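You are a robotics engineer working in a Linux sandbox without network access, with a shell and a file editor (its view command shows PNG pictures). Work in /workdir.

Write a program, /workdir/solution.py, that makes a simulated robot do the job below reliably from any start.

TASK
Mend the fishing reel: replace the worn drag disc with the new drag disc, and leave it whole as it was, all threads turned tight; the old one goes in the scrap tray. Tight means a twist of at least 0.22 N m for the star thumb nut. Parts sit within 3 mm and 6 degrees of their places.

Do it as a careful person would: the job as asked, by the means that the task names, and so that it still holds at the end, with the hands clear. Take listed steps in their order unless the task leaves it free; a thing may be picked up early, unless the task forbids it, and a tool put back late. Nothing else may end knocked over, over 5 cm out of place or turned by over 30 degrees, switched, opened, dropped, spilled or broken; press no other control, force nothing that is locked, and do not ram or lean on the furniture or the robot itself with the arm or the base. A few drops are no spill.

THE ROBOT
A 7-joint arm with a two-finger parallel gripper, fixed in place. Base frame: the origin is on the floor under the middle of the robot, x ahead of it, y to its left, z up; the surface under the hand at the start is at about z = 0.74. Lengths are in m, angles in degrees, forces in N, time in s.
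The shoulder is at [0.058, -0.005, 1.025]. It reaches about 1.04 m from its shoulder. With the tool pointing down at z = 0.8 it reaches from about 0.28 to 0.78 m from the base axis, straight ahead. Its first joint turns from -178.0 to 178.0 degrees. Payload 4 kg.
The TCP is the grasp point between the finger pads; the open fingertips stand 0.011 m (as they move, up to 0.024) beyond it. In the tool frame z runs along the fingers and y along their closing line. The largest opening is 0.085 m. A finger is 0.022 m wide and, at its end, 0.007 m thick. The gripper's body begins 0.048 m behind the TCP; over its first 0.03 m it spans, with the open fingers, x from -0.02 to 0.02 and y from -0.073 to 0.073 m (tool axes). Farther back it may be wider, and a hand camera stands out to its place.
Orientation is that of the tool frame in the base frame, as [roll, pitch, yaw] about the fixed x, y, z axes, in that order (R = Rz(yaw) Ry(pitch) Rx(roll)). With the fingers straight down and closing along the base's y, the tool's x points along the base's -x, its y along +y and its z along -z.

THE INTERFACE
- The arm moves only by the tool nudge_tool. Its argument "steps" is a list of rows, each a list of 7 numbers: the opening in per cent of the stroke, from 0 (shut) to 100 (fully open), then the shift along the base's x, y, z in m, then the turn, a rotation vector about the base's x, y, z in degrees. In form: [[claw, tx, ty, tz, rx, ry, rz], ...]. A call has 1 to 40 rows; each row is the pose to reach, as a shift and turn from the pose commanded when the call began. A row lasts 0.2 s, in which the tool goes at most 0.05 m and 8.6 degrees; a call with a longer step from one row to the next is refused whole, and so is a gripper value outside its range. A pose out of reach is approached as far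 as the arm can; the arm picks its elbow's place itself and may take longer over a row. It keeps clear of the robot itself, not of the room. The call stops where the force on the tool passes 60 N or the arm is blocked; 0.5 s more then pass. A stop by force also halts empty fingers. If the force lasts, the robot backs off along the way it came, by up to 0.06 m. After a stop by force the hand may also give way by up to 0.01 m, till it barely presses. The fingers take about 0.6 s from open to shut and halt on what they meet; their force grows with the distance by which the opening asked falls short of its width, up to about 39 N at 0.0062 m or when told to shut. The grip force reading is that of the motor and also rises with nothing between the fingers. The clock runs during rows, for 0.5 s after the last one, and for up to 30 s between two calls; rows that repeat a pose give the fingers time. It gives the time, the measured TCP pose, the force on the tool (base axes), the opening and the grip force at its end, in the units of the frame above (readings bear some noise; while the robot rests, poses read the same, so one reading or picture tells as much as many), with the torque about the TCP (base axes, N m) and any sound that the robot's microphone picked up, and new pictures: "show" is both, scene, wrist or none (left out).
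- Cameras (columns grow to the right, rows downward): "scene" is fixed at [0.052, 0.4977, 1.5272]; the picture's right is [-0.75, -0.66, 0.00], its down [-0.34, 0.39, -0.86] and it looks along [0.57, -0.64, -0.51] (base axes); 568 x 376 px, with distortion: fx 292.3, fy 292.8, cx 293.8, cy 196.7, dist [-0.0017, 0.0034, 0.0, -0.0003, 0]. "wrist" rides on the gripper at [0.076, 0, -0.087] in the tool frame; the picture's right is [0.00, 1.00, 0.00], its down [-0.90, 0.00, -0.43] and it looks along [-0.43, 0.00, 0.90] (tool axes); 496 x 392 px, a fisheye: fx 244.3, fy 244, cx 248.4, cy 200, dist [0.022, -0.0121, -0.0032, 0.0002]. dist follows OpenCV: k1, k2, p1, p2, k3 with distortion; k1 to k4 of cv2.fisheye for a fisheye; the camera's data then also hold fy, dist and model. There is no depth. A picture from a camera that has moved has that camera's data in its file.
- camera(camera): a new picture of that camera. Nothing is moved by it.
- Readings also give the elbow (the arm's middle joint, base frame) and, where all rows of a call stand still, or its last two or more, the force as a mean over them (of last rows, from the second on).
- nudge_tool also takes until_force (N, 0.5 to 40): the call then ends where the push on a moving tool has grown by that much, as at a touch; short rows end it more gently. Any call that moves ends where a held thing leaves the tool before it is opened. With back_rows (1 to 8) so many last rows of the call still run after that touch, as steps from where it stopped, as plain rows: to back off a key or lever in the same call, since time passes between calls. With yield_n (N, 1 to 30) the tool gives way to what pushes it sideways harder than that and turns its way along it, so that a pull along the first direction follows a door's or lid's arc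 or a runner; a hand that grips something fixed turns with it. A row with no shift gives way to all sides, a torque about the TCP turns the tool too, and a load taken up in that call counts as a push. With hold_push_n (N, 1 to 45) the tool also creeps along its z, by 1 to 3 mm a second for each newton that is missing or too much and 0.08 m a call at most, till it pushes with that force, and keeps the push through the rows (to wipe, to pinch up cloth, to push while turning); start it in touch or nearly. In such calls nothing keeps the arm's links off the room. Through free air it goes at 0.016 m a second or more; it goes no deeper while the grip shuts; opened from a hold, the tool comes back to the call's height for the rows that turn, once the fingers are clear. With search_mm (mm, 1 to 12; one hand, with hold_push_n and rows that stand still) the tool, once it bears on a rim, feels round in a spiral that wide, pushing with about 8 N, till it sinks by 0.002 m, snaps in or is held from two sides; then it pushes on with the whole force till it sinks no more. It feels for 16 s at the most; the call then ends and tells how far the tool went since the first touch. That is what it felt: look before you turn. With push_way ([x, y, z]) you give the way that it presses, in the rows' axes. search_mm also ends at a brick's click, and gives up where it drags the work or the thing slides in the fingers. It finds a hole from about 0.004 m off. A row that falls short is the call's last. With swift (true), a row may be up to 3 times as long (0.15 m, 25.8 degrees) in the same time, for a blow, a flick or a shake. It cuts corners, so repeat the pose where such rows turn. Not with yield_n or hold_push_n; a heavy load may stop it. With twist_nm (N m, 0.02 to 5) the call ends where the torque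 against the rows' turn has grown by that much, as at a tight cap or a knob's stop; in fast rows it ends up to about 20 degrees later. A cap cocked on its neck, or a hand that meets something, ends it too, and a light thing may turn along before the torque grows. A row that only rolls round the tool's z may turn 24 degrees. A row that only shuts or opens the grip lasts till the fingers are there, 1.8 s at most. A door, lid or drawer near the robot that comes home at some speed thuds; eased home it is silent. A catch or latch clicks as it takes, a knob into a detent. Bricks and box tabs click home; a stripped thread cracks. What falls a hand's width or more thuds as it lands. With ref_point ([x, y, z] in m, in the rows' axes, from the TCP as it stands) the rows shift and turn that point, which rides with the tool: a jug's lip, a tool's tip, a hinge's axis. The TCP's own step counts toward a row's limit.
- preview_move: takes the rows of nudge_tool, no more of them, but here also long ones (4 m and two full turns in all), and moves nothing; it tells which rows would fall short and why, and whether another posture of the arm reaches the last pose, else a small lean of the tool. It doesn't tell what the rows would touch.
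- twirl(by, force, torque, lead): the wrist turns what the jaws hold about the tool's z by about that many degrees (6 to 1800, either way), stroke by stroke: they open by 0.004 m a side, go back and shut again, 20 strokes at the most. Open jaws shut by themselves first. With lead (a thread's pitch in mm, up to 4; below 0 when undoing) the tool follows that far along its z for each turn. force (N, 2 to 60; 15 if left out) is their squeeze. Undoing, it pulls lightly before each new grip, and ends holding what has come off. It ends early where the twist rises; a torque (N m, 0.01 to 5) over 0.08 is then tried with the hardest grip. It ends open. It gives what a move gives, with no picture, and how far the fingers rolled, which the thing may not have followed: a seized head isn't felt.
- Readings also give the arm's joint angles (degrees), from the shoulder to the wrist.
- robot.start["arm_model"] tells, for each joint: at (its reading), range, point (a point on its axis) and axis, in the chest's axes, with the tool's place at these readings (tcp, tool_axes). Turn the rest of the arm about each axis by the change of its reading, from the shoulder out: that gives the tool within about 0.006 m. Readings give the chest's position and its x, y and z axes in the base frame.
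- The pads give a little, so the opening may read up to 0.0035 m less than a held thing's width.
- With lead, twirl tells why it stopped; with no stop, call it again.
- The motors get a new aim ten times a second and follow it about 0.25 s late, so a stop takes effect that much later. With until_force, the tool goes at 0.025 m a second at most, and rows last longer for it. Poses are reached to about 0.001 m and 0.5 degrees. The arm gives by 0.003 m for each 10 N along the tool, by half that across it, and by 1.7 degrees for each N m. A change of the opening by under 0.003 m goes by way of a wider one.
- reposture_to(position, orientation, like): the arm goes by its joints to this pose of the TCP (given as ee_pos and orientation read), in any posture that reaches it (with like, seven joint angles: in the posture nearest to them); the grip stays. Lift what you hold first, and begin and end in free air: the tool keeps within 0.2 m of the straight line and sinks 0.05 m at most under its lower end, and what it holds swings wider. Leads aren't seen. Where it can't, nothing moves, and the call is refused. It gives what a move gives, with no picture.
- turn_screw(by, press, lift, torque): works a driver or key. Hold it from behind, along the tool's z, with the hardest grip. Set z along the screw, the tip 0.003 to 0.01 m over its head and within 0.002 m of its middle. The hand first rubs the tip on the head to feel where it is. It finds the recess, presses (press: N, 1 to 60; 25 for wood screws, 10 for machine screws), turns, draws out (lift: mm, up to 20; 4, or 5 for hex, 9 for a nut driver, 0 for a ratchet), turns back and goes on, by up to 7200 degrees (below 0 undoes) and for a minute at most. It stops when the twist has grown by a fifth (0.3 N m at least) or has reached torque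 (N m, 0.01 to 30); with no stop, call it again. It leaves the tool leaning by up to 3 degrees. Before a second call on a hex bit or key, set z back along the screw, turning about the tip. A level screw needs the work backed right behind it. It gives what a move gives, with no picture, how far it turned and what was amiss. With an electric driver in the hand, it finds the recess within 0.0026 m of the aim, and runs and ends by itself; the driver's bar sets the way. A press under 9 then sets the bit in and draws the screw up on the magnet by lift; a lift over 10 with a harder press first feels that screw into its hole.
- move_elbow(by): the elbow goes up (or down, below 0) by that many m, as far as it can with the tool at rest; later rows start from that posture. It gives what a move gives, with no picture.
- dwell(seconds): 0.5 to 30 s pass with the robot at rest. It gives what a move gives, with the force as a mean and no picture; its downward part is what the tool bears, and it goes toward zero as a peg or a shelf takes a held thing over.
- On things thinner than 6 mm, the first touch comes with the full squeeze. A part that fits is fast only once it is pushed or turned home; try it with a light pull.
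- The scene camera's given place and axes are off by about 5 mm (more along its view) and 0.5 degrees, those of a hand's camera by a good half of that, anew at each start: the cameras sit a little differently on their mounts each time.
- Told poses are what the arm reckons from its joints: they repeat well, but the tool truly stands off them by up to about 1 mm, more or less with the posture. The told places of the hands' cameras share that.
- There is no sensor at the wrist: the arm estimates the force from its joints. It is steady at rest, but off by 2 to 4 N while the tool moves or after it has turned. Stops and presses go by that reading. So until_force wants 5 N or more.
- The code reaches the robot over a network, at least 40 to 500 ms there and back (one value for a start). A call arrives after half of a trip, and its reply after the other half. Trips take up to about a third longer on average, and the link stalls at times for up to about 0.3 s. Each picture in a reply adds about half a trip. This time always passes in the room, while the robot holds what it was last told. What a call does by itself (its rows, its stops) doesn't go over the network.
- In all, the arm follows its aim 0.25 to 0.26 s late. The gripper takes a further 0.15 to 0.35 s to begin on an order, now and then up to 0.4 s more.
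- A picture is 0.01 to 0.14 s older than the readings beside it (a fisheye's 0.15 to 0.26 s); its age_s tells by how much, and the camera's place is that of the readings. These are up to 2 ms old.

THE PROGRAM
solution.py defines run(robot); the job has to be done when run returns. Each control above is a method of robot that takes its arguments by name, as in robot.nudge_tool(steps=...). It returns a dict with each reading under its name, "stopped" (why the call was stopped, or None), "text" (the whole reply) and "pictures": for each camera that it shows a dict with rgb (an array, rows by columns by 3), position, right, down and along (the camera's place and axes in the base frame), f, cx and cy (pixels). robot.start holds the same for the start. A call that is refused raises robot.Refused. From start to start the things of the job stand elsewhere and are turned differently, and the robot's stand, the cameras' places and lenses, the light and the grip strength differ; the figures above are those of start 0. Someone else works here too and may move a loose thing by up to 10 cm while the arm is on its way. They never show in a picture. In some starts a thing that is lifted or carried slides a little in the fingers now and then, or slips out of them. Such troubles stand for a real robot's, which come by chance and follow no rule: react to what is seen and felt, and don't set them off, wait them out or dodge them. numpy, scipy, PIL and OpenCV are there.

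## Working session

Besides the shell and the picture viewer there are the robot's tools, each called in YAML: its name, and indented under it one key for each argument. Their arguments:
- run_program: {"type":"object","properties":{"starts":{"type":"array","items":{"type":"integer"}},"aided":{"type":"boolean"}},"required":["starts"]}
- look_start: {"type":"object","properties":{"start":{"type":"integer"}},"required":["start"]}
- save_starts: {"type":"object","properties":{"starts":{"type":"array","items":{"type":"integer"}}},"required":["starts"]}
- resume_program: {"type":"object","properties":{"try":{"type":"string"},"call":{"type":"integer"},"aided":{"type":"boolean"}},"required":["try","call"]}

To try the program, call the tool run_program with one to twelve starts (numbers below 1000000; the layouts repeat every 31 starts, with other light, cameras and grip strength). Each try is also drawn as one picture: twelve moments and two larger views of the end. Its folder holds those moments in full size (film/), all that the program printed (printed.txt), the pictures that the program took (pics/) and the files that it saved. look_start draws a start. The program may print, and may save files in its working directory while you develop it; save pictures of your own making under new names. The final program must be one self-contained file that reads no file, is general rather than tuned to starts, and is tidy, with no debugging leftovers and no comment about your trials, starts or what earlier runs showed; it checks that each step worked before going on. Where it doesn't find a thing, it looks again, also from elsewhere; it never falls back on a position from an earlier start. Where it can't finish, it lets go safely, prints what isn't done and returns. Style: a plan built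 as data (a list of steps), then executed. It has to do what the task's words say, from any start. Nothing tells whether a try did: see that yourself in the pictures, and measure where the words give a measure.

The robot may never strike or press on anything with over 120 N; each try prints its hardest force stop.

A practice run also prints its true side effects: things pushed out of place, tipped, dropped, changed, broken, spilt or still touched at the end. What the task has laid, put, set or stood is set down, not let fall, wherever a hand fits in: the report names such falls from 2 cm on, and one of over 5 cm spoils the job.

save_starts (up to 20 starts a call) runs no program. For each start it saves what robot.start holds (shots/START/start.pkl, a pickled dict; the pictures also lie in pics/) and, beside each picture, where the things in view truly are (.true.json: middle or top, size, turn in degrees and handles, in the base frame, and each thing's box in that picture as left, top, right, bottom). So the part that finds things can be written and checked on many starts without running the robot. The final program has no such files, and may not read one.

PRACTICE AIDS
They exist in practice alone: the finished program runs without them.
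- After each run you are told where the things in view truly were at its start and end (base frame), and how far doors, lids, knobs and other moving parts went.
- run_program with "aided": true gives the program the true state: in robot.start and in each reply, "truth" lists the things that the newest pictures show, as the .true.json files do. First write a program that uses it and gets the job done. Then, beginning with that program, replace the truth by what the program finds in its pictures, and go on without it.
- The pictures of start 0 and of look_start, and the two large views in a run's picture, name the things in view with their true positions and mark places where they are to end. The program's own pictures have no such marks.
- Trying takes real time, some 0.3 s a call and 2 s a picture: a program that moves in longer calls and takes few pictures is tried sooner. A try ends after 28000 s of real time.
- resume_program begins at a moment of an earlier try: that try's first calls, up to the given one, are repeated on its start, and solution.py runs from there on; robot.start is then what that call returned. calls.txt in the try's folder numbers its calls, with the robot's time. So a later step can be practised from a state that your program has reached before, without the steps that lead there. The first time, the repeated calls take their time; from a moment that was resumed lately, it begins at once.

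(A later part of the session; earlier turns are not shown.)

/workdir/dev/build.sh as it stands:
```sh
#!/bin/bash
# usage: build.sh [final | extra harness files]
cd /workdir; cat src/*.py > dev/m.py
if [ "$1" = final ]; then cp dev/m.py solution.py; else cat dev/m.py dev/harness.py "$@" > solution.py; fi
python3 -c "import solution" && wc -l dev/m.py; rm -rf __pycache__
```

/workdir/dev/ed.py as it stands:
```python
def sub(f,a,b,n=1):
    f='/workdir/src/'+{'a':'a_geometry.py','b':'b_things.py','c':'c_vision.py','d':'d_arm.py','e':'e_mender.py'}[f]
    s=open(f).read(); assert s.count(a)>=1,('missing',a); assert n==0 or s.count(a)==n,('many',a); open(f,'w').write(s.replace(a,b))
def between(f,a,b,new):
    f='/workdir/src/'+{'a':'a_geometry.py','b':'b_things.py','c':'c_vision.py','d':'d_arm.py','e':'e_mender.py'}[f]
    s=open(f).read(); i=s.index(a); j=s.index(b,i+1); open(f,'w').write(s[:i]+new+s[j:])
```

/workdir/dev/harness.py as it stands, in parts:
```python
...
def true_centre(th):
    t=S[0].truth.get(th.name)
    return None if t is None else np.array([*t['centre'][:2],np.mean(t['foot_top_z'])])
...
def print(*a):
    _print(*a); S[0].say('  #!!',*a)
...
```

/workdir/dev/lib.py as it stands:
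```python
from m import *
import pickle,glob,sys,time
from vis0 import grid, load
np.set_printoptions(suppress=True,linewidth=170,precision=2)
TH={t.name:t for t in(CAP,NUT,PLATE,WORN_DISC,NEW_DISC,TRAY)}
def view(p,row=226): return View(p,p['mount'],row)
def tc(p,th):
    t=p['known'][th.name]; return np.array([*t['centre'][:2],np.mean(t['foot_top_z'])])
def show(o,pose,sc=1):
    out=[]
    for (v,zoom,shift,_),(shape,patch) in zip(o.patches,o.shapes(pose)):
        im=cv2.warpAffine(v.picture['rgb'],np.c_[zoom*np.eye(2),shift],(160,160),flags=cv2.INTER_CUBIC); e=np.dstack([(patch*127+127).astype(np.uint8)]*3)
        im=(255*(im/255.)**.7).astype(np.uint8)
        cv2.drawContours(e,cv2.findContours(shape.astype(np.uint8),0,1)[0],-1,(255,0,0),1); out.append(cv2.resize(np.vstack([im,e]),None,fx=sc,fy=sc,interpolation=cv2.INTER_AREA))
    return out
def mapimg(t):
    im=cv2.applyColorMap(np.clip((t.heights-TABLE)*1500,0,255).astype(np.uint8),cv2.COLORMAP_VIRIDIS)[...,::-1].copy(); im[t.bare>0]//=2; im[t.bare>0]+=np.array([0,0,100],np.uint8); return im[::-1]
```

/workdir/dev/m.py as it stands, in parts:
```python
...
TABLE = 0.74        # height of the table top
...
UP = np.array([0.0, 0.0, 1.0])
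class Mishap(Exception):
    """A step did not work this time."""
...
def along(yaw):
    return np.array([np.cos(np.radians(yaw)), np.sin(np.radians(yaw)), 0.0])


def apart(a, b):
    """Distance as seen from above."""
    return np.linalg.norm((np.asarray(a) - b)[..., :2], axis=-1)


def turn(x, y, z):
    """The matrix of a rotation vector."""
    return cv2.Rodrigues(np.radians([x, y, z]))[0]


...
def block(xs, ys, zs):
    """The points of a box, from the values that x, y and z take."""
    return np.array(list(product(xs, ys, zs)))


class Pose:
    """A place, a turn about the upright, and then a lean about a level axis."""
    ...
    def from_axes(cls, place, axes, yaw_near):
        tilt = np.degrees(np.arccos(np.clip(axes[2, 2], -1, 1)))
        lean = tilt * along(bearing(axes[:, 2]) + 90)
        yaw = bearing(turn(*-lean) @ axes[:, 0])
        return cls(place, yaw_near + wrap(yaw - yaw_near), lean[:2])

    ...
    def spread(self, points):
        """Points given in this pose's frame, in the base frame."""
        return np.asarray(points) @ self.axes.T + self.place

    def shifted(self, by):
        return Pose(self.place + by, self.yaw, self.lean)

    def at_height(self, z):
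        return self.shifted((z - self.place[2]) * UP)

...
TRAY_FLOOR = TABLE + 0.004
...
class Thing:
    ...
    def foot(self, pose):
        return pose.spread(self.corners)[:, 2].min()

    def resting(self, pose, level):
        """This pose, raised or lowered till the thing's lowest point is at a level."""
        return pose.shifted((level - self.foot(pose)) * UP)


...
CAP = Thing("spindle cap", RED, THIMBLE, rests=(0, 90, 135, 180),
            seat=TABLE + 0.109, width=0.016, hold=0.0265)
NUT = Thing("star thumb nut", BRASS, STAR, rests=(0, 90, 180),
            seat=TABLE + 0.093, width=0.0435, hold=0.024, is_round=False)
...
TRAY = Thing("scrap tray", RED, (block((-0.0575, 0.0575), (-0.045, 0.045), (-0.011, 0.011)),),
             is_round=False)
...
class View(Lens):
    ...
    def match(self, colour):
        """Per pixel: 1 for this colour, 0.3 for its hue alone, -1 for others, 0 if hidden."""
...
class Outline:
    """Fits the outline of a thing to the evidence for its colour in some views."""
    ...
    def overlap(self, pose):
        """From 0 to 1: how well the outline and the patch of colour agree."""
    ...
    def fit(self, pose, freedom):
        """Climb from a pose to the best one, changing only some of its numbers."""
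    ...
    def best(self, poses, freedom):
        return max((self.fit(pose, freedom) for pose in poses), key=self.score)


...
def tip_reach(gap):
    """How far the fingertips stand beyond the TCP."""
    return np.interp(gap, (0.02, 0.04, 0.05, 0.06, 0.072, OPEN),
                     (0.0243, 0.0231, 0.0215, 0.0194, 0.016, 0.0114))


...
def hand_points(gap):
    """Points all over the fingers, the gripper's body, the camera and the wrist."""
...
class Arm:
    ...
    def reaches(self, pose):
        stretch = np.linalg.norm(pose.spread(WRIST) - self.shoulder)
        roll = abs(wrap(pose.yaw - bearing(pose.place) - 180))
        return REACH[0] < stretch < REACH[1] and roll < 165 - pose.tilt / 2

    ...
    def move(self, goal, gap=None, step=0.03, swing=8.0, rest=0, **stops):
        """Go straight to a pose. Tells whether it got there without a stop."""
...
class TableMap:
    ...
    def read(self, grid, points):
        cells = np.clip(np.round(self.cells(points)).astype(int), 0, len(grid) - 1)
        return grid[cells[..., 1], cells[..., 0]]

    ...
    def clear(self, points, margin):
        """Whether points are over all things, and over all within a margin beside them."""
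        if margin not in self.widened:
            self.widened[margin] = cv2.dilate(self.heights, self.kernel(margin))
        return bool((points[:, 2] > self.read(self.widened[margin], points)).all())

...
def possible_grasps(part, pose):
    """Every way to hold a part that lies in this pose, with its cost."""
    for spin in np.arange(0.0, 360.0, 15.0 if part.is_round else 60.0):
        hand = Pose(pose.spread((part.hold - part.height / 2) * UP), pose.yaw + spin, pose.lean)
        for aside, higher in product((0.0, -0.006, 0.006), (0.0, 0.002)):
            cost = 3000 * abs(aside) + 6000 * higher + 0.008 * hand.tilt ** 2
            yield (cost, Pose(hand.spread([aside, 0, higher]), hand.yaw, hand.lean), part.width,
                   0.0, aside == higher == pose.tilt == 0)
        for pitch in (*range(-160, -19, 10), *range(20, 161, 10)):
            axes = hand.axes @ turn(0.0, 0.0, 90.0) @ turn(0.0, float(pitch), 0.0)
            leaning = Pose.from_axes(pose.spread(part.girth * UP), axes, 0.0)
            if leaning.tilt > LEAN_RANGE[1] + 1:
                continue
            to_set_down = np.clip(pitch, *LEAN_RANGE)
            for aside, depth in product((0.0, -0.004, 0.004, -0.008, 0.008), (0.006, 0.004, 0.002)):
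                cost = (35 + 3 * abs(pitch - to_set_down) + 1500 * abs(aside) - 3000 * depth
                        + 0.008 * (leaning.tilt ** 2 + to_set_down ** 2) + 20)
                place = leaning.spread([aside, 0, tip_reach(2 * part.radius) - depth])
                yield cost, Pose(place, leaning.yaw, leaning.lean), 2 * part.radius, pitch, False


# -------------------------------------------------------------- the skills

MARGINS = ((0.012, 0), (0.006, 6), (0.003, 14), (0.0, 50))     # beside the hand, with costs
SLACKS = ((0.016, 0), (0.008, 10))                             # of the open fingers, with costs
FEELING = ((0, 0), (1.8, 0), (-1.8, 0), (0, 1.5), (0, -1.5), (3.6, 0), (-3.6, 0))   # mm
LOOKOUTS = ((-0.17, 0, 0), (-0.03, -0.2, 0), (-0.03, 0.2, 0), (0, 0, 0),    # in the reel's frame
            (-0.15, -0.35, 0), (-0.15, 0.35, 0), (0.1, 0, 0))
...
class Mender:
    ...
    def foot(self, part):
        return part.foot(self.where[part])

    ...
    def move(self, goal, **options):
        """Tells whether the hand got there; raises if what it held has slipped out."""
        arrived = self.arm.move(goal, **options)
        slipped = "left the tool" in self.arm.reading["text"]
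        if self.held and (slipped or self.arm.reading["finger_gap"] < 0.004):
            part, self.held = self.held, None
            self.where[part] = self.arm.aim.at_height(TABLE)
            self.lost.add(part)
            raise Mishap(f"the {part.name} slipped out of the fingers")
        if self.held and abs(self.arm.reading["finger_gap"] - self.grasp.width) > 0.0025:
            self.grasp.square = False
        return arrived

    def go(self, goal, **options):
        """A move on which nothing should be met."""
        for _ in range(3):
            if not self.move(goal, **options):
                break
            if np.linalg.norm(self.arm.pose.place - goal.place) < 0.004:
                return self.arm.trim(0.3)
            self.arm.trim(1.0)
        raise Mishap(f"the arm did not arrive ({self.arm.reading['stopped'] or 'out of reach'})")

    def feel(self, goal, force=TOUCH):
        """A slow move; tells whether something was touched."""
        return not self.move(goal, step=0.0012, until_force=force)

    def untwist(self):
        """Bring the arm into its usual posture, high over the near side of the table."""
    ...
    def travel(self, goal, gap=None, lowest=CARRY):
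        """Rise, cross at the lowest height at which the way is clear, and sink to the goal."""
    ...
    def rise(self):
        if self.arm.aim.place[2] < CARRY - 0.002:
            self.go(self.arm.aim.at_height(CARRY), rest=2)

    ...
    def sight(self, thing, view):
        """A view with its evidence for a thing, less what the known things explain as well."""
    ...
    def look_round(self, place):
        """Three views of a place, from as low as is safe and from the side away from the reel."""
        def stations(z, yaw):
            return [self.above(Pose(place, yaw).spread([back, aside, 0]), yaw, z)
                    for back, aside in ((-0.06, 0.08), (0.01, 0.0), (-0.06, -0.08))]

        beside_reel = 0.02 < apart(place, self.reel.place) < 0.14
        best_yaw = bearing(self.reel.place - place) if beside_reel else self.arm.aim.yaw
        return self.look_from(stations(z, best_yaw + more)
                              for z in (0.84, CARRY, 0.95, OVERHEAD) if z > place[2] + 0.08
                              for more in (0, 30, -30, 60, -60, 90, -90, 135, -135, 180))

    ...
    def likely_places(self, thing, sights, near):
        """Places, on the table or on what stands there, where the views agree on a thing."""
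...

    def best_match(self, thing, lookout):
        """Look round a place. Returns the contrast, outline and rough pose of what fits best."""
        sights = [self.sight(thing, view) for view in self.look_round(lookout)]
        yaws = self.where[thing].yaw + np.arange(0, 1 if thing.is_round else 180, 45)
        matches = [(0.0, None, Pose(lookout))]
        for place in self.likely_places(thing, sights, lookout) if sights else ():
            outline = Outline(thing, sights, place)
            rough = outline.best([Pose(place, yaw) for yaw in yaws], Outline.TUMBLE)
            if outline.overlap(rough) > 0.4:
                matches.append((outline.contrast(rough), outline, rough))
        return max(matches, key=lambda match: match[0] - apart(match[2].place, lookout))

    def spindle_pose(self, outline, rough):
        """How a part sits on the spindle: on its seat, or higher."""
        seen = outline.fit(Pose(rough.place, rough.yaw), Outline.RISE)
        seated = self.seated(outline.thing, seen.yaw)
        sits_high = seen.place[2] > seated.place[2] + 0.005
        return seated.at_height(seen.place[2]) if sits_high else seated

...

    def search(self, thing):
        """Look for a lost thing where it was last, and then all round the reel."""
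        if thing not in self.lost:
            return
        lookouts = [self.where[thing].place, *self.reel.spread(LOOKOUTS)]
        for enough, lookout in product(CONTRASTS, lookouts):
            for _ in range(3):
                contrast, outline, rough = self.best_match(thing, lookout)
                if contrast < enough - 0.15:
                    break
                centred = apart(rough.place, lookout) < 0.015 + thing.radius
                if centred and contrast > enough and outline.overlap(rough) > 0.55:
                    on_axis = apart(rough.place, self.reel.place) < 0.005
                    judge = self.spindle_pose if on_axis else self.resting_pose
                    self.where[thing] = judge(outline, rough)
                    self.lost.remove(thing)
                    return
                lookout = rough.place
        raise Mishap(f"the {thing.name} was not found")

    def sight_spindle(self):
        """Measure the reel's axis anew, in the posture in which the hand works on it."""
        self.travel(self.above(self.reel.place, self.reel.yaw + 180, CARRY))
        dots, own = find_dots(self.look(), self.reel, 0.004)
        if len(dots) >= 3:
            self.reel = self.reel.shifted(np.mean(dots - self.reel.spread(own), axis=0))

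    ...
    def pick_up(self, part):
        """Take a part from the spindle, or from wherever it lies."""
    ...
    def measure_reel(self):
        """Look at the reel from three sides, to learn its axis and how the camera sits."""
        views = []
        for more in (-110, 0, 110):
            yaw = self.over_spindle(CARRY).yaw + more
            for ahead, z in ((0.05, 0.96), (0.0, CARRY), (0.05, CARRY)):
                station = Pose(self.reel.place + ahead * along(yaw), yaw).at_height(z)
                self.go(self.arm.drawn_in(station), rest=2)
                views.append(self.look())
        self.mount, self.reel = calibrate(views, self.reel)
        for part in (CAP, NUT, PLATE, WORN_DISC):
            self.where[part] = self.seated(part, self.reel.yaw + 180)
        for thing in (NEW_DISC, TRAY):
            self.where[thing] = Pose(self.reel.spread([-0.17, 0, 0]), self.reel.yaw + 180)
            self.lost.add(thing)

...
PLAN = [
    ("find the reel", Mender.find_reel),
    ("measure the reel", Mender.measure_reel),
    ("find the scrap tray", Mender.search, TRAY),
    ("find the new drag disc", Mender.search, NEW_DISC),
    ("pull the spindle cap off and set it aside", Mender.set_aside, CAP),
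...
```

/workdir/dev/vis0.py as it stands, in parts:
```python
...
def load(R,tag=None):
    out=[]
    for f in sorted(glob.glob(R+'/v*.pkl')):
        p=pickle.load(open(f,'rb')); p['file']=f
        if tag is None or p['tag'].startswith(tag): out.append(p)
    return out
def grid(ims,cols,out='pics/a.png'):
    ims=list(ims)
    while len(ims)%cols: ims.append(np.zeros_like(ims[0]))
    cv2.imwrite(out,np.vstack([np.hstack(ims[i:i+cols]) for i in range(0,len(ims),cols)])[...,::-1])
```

View /workdir/runs/023_start27/film.png

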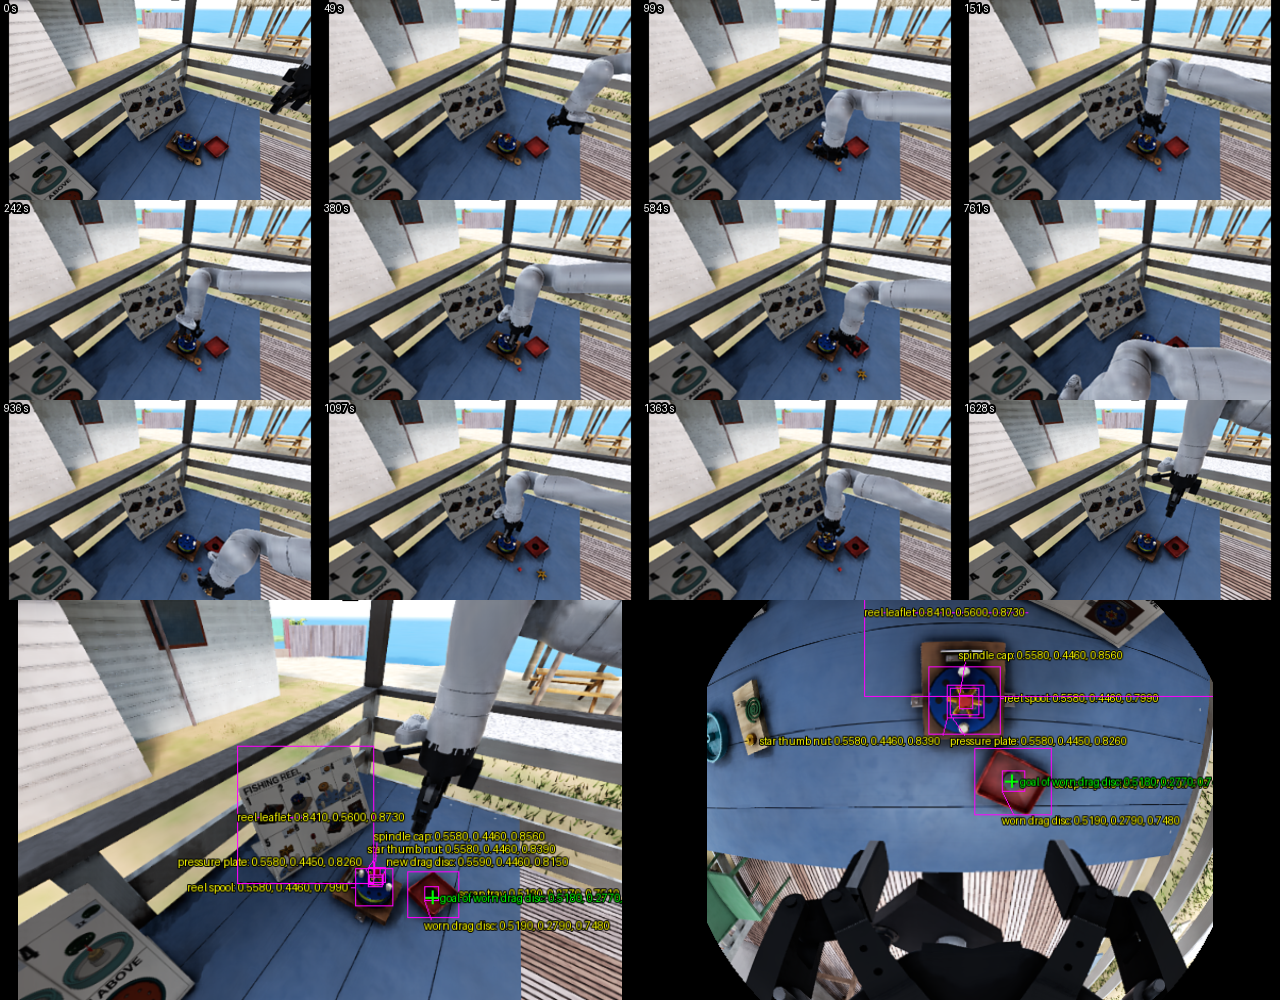

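```bash
cd /workdir; n=$(grep -n "DROP new" runs/023_start27/log.txt | cut -d: -f1); tail -n +$n runs/023_start27/log.txt | grep "  # [fgc]\|#!!\|best\|stopped\|out of\|close_on" | cut -c1-220 | head -70
```

```text
  #!! DROP new drag disc 81 -1
  #!! Trouble in the step 'put the new drag disc on': the new drag disc slipped out of the fingers
296 PIC put_on>search>best_match>look_from
298 PIC put_on>search>best_match>look_from
302 PIC put_on>search>best_match>look_from
306 PIC put_on>search>best_match>look_from
308 PIC put_on>search>best_match>look_from
312 PIC put_on>search>best_match>look_from
314 PIC put_on>search>best_match>look_from
316 PIC put_on>search>best_match>look_from
318 PIC put_on>search>best_match>look_from
322 PIC put_on>search>best_match>look_from
324 PIC put_on>search>best_match>look_from
326 PIC put_on>search>best_match>look_from
330 PIC put_on>search>best_match>look_from
334 PIC put_on>search>best_match>look_from
338 PIC put_on>search>best_match>look_from
342 PIC put_on>search>best_match>look_from
344 PIC put_on>search>best_match>look_from
346 PIC put_on>search>best_match>look_from
348 PIC put_on>search>best_match>look_from
350 PIC put_on>search>best_match>look_from
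352 PIC put_on>search>best_match>look_from
356 PIC put_on>search>best_match>look_from
360 PIC put_on>search>best_match>look_from
362 PIC put_on>search>best_match>look_from
364 PIC put_on>search>best_match>look_from
366 PIC put_on>search>best_match>look_from
370 PIC put_on>search>best_match>look_from
374 PIC put_on>search>best_match>look_from
376 PIC put_on>search>best_match>look_from
380 PIC put_on>search>best_match>look_from
382 PIC put_on>search>best_match>look_from
384 PIC put_on>search>best_match>look_from
386 PIC put_on>search>best_match>look_from
390 PIC put_on>search>best_match>look_from
392 PIC put_on>search>best_match>look_from
394 PIC put_on>search>best_match>look_from
398 PIC put_on>search>best_match>look_from
402 PIC put_on>search>best_match>look_from
406 PIC put_on>search>best_match>look_from
410 PIC put_on>search>best_match>look_from
412 PIC put_on>search>best_match>look_from
414 PIC put_on>search>best_match>look_from
416 PIC put_on>search>best_match>look_from
418 PIC put_on>search>best_match>look_from
420 PIC put_on>search>best_match>look_from
422 PIC put_on>search>best_match>look_from
424 PIC put_on>search>best_match>look_from
426 PIC put_on>search>best_match>look_from
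     best 5604 [303.67 766.79 758.47] [-77.94 -45.  ]
  # found new drag disc at [303.67 766.79 758.47] tilt 90 err [ 89.67 372.79   0.47] true tilt 90 dyaw 1
  # grasp new drag disc [295.32 761.97 775.17 300.    15.   -25.98] pitch 90 False 0.016
431 pick_up>pick_up [0.294, 0.762, 0.787] [150.1, -0.3, 120.0] F [-1.0, 1.1, 2.6] T -0.11 g 0.0545 j 86 70 14 41 13 51 30 ['stopped in row 7: the force on the tool changed by as much as was aske']
  #!! Trouble in the step 'put the new drag disc on': the fingers met something on their way to the new drag disc
438 PIC put_on>search>best_match>look_from
440 PIC put_on>search>best_match>look_from
442 PIC put_on>search>best_match>look_from
445 PIC put_on>search>best_match>look_from
447 PIC put_on>search>best_match>look_from
449 PIC put_on>search>best_match>look_from
451 PIC put_on>search>best_match>look_from
453 PIC put_on>search>best_match>look_from
455 PIC put_on>search>best_match>look_from
     best 7097 [289.92 812.29 758.45] [-84.57  30.78]
  # found new drag disc at [289.92 812.29 758.45] tilt 90 err [ 75.92 418.29   0.45] true tilt 90 dyaw 11
  # grasp new drag disc [290.6  802.84 772.91 245.96  33.14   2.4 ] pitch 120 False 0.016
459 pick_up>pick_up [0.2923, 0.7979, 0.7878] [-163.3, -29.2, 61.3] F [-0.9, 0.2, 1.7] T 0.02 g 0.0531 j 68 68 -2 48 -20 35 11 ['stopped in row 6: the force on the tool changed by as much as was aske']
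  #!! Trouble in the step 'put the new drag disc on': the fingers met something on their way to the new drag disc
464 PIC put_on>search>best_match>look_from
```

```bash
cd /workdir && n=$(grep -n "DROP new" runs/023_start27/log.txt | cut -d: -f1); tail -n +$n runs/023_start27/log.txt | grep "  # f\|#!!\|^     best\|overlap new\|contrast" | cut -c1-120 | sed 's/new drag disc//; s/  */ /g' | tr '\n' ';' | sed 's/; #/\n#/g' | head -24; cat > dev/t25.py <<'EOF'
from lib import *
def last(R,th,k=3,skip=0):
    P=[p for p in load(R) if p['tag'].endswith('best_match>look_from')]
    T=[P[i:i+3] for i in range(0,len(P)-2,3)]
    c=tc(P[-1],th); T=[t for t in T if apart(tc(t[1],th),c)<.003]
    return min(T,key=lambda t:apart(t[1]['position'],c))
if __name__=='__main__':
    ims=[]
    for R,th in(('runs/023_start2',CAP),('runs/023_start5',CAP),('runs/023_start6',NUT)):
        ims+=[p['rgb'][:260] for p in last(R,th)]
    ims+=[pickle.load(open(f'runs/023_start27/v{n:04d}.pkl','rb'))['rgb'][:260] for n in(422,424,426)]
    grid(ims,3)
EOF
python3 dev/t25.py
```

```text
 #!! DROP 81 -1
#!! Trouble in the step 'put the on': the new drag disc slipped out of the fingers; overlap 0.39 [558.45 375.19 771. ] 64; overlap 0.72 [312.04 785.04 738.83] 56; contrast 0.54; overlap 0.47 [193.67 729.66 745. ] 22; contrast 0.24; overlap 0.64 [224.92 700.29 749. ] 22; contrast 0.36; overlap 0.39 [558.2 374.81 769.5 ] 64; overlap 0.73 [314.17 788.79 736. ] 57; contrast 0.56; overlap 0.47 [194.42 726.29 748. ] 23; contrast 0.23; overlap 0.7 [241.17 682.16 805.17] 22; contrast 0.44; overlap 0.75 [306.79 781.66 745. ] 40; contrast 0.55; overlap 0.73 [260.92 712.54 790.83] 22; contrast 0.4; overlap 0.75 [306.79 781.66 745. ] 40; best 5604 [303.67 766.79 758.47] [-77.94 -45. ]
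# found at [303.67 766.79 758.47] tilt 90 err [ 89.67 372.79 0.47] true tilt 90 dyaw 1
#!! Trouble in the step 'put the on': the fingers met something on their way to the new drag disc; overlap 0.72 [205.54 730.04 767.5 ] 51; contrast 0.82; overlap 0.7 [240.54 706.41 767. ] 58; contrast 0.85; overlap 0.75 [258.67 732.54 770. ] 29; contrast 0.82; overlap 0.79 [258.92 732.54 775.17] 17; contrast 0.76; overlap 0.74 [287.67 813.04 759.83] 34; contrast 1.01; overlap 0.68 [206.67 733.41 756.33] 53; contrast 0.85; overlap 0.7 [234.17 705.04 748.5 ] 9; contrast 0.86; overlap 0.76 [256.92 733.16 771.33] 25; contrast 0.83; overlap 0.74 [292.79 816.04 754. ] 34; contrast 0.88; overlap 0.66 [206.92 734.04 755.5 ] 53; contrast 0.84; overlap 0.68 [233.92 705.04 752.17] 10; contrast 0.84; overlap 0.76 [257.17 733.29 768.67] 23; contrast 0.84; overlap 0.74 [292.79 816.04 754. ] 34; best 7097 [289.92 812.29 758.45] [-84.57 30.78]
# found at [289.92 812.29 758.45] tilt 90 err [ 75.92 418.29 0.45] true tilt 90 dyaw 11
#!! Trouble in the step 'put the on': the fingers met something on their way to the new drag disc; overlap 0.72 [236.92 759.29 766. ] 11; contrast 0.8; overlap 0.72 [242.67 710.29 762. ] 57; contrast 0.83; overlap 0.76 [258.92 738.04 762. ] 15; contrast 0.76; overlap 0.69 [208.04 741.04 762.5 ] 52; contrast 0.92; overlap 0.74 [235.29 760.04 765. ] 2; contrast 0.72; overlap 0.77 [258.29 739.29 761.17] 13; contrast 0.8; overlap 0.74 [238.42 708.41 762.83] 54; contrast 0.85; overlap 0.68 [208.04 736.16 755.83] 51; contrast 0.72; overlap 0.73 [236.67 759.41 764. ] 4; contrast 0.76; overlap 0.78 [258.92 738.29 760.5 ] 16; contrast 0.78; overlap 0.75 [239.79 708.54 761.5 ] 56; contrast 0.86; overlap 0.7 [208.04 739.91 764.5 ] 52; contrast 0.86; overlap 0.75 [239.79 708.54 761.5 ] 56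; best 5995 [236.04 708.54 744.5 ] [0. 0.]
# found at [236.04 708.54 744.5 ] tilt 0 err [ 22.04 314.54 -13.5 ] true tilt 90 dyaw 11
#!! Trouble in the step 'put the on': the fingers met something on their way to the new drag disc; overlap 0.78 [259.42 732.29 762.5 ] 15; contrast 0.7; overlap 0.78 [237.79 709.41 753. ] 24; contrast 0.73; overlap 0.67 [317.92 788.16 760.5 ] 69; contrast 0.88; overlap 0.61 [240.04 762.54 760. ] 29; contrast 0.47; overlap 0.82 [317.17 796.79 754. ] 49; contrast 1.04; overlap 0.74 [261.54 727.41 773.5 ] 14; contrast 0.55; overlap 0.75 [238.92 710.04 752.5 ] 20; contrast 0.65; overlap 0.74 [258.17 737.91 757. ] 11; contrast 0.44; overlap 0.82 [317.17 796.79 754. ] 49; best 5822 [315.54 793.79 758.4 ] [ 57.85 -68.94]
# found at [315.54 793.79 758.4 ] tilt 90 err [101.54 399.79 0.4 ] true tilt 90 dyaw -19
#!! Trouble in the step 'put the on': the fingers missed the new drag disc; overlap 0.74 [202.29 733.54 755.17] 28; contrast 0.84; overlap 0.79 [230.67 718.29 751. ] 8; contrast 0.68; overlap 0.65 [236.29 779.54 755. ] 30; contrast 0.55; overlap 0.61 [247.42 725.91 766.5 ] 28; contrast 0.43; overlap 0.72 [230.04 717.54 750. ] 11; contrast 0.58; overlap 0.7 [201.54 730.79 760. ] 38; contrast 0.6; overlap 0.62 [220.29 774.41 751. ] 41; contrast 0.53; overlap 0.71 [201.29 738.16 751.17] 34; contrast 0.65; overlap 0.64 [229.67 715.04 759. ] 29; contrast 0.55; overlap 0.71 [211.76 395.84 758.17] 89; contrast 0.84; overlap 0.69 [206.88 400.71 754. ] 61; contrast 0.59; overlap 0.94 [213.88 394.21 759. ] 89; contrast 1.46; overlap 0.94 [213.88 394.21 759. ] 89; best 3885 [213.63 394.21 758.45] [90. 0.]
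# found at [213.63 394.21 758.45] tilt 90 err [-0.37 0.21 0.45] true tilt 90 dyaw -29; overlap 0.99 [333.25 428. 747.33] 7; contrast 1.66; overlap 0.99 [333.12 428.12 747. ] 8; contrast 1.65; overlap 0.99 [333.25 428. 747.33] 7; best 9725 [332.88 428.37 744.5 ] [0. 0.]
# found at [332.88 428.37 744.5 ] tilt 0 err [-1.13 0.37 0. ] true tilt 0 dyaw -20; overlap 0.99 [332.88 428.37 744.5 ] 0; overlap 0.99 [332.25 428.5 744.5 ] 0; overlap 0.81 [558.12 445.83 815.5 ] 0
#!! DROP pressure plate 22 72
#!! Trouble in the step 'put the pressure plate back': the pressure plate slipped out of the fingers; contrast 1.05; contrast 0.49; contrast 0.23; contrast 1.51; contrast 1.51; contrast 1.5; contrast 1.51; best 10621 [671.14 334.31 746.5 ] [180. 0.]
# found pressure plate at [671.14 334.31 746.5 ] tilt 180 err [-0.86 -0.69 0. ] true tilt 180 dyaw 17
#!! Trouble in the step 'put the pressure plate back': the arm did not arrive (out of reach)
#!! Trouble in the step 'put the pressure plate back': the pressure plate is not where it should be; contrast 1.6; contrast 0.31; contrast 0.24; contrast 0.2; best 8558 [308.12 432. 746.5 ] [0. 0.]
# found pressure plate at [308.12 432. 746.5 ] tilt 0 err [-0.88 0. 0. ] true tilt 0 dyaw -15
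#!! DROP star thumb nut 19 13
#!! Trouble in the step 'put the star thumb nut back and turn it tight': the star thumb nut slipped out of the fingers; contrast 0.68; contrast 1.36; best 2329 [541.25 422.25 824.33] [ 57.85 -68.94]; best 3185 [541.75 423.87 823.17] [ 69. -85.94]
# found star thumb nut at [541.75 423.87 822.17] tilt 110 err [-0.25 0.87 -2.33] true tilt 114 dyaw -24; contrast 1.35; best 4307 [382.62 351. 746. ] [0. 0.]
# found star thumb nut at [382.62 351. 746. ] tilt 0 err [-0.38 -1. 0. ] true tilt 0 dyaw 0
#!! TWIST [0.82, 0.76, 0.95] 0.59 0.65 0.0436 0.833 True; contrast 1.58; best 3805 [417.75 365.88 748. ] [77.94 45. ]
# found spindle cap at [417.75 365.88 748. ] tilt 90 err [-1.25 -0.12 0.5 ] true tilt 90 dyaw -28; contrast 1.59; best 3469 [409.62 380.88 747.5 ] [180. 0.]
```

View /workdir/pics/a.png

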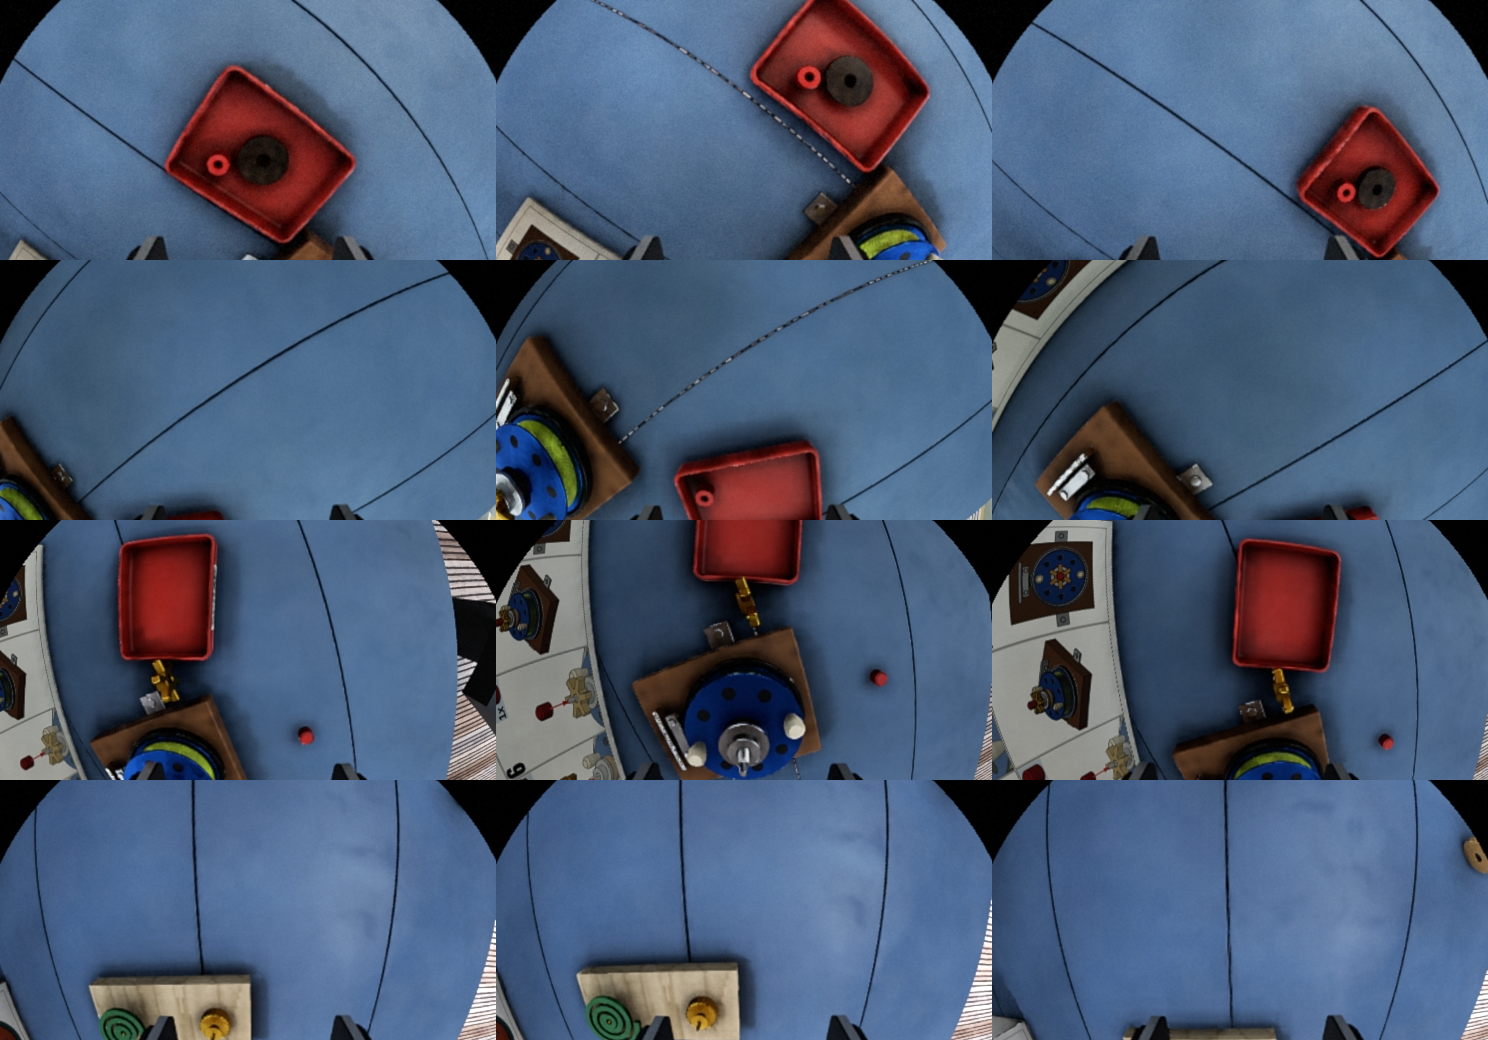

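```bash
cd /workdir && cat > dev/p3.py <<'EOF'
from ed import *
between('e','LOOKOUTS = ','TOUCH = ','''LOOKOUTS = block((-0.22, 0.0, 0.15), (0.0, -0.36, 0.36), (0.12,))      # in the reel's frame
''')
between('e','    def best_match','    def spindle_pose','''    def matches(self, thing, lookout):
        """Look round a place. Returns the contrast, outline and rough pose of all that may fit."""
        sights = [self.sight(thing, view) for view in self.look_round(lookout)]
        yaws = self.where[thing].yaw + np.arange(0, 1 if thing.is_round else 180, 45)
        found = []
        for place in self.likely_places(thing, sights, lookout) if sights else ():
            outline = Outline(thing, sights, place)
            rough = outline.best([Pose(place, yaw) for yaw in yaws], Outline.TUMBLE)
            if outline.overlap(rough) > 0.4:
                found.append((outline.contrast(rough), outline, rough))
        return sorted(found, key=lambda match: -match[0])

    def convincing(self, outline, pose):
        """On the open table a part stands out more plainly than on or beside known things."""
        near = apart(self.table.points, pose.place) < outline.thing.radius + 0.01
        in_the_open = outline.thing is not TRAY and self.table.ground[near].max() < TABLE + 0.001
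        return outline.overlap(pose) > 0.6 and outline.contrast(pose) > (1.2 if in_the_open else 0.7)

''')
between('e','    def search','    def sight_spindle','''    def search(self, thing):
        """Look for a lost thing where it was last, then all round the reel; best leads first."""
        if thing not in self.lost:
            return
        leads = [(0.7, place) for place in (self.where[thing].place, *self.reel.spread(LOOKOUTS))]
        visited = []

        def among(places, place):
            return np.linalg.norm(places - place, axis=-1).min() < 0.015 + thing.radius

        while leads and len(visited) < 25:
            visited.append(max(leads, key=lambda lead: lead[0])[1])
            for contrast, outline, rough in self.matches(thing, visited[-1]):
                if among(visited[-1], rough.place) and self.convincing(outline, rough):
                    on_axis = apart(rough.place, self.reel.place) < 0.005
                    judge = self.spindle_pose if on_axis else self.resting_pose
                    self.where[thing] = judge(outline, rough)
                    return self.lost.remove(thing)
                leads.append((contrast, rough.place))
            leads = [lead for lead in leads if lead[0] > 0.45 and not among(visited, lead[1])]
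        raise Mishap(f"the {thing.name} was not found")

''')
sub('e','if beside_reel else self.arm.aim.yaw','if beside_reel else self.reel.yaw + 180')
sub('e','self.reel.spread([-0.17, 0, 0])','self.reel.spread([-0.11, 0, 0.12])')
sub('e','''        self.lost.add(part)
        raise Mishap(f"there is no room to grip the {part.name}")
''','''        self.lost.add(part)
        self.drag_clear(part)
        raise Mishap(f"there was no room to grip the {part.name}")

    def drag_clear(self, part):
        """Draw a hemmed-in part toward more room, with the shut fingertips on its top."""
        pose = self.where[part]
        room = cv2.distanceTransform(np.uint8(self.table.heights < self.foot(part) + 0.003),
                                     cv2.DIST_L2, 5)
        way = max((0.025 * along(yaw) for yaw in range(0, 360, 15)), key=lambda way:
                  self.table.read(room, np.linspace(pose.place, pose.place + way, 5)).sum())
        top = pose.spread(part.corners)[:, 2].max() + tip_reach(0.0)
        for share, more in product((0.0, 0.2, 0.4), (0, 30, -30, 60, -60, 90, -90)):
            hand = Pose(pose.place + share * way, self.reel.yaw + 180 + more).at_height(top)
            if self.arm.reaches(hand) and self.table.clear(hand.spread(hand_points(0.0)), 0.0):
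                self.travel(hand.shifted(0.012 * UP), gap=0.0)
                if self.feel(self.arm.aim.shifted(-0.02 * UP)):
                    self.move(self.arm.aim.shifted(-0.001 * UP))
                    self.move(self.arm.aim.shifted(way), step=0.003, until_force=15)
                return self.rise()
''')
sub('d','''                yield cost, Pose(place, leaning.yaw, leaning.lean), 2 * part.radius, pitch, False
''','''                yield cost, Pose(place, leaning.yaw, leaning.lean), 2 * part.radius, pitch, False
    for spin, side, short in product(np.arange(0.0, 360.0, 15.0), (-90.0, 90.0), (-0.002, 0.004)):
        hand = Pose.from_axes(pose.place, pose.axes @ turn(0, 0, spin) @ turn(side, 0, 0), 0.0)
        if hand.tilt < 50:
            hand = hand.shifted((tip_reach(part.height) + short) * hand.axes[:, 2])
            yield 300 + 0.02 * hand.tilt ** 2 + 3000 * short, hand, part.height, 0.0, False
''')
EOF
python3 dev/p3.py; cat > dev/x_tray.py <<'EOF'

def play(m):
    rng=np.random.default_rng(int(abs(m.mount[0]*1e7)))
    m.pick_up(CAP)
    for k in range(7):
        tray=m.where[TRAY]
        if m.held:
            m.travel(Pose(tray.spread([rng.uniform(-.04,.04),rng.uniform(-.028,.028),0]),m.arm.aim.yaw,rng.choice([0,1,1])*rng.uniform(-25,25,2)).at_height(0.80+rng.uniform(0,.04)))
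            m.held=None; m.arm.move(m.arm.aim,gap=0.03,rest=8); m.rise()
        m.lost.add(CAP); m.lost.add(TRAY); m.search(TRAY); tray=m.where[TRAY]
        vs=list(m.look_round(tray.place)); c=true_centre(CAP); t=S[0].truth[CAP.name]
        pickle.dump(dict(pics=[v.picture for v in vs],mount=m.mount,tray=tray.numbers,cap=c,tilt=t['tilt']),open(f'tray{k}.pkl','wb'))
        print('CAP',(c-tray.place)@tray.axes*1000,t['tilt'])
        inside=(abs((c-tray.place)@tray.axes)[:2]<[.055,.043]).all()
        m.where[CAP]=CAP.resting(Pose(c),TRAY_FLOOR if inside else TABLE); m.lost.discard(CAP)
        m.confirm=lambda th,w:m.where[th]
        try: m.pick_up(CAP)
        except Mishap as e: print(e)
PLAN[4:]=[('play',play)]
EOF
dev/build.sh dev/x_tray.py
```

```text
1384 dev/m.py
```

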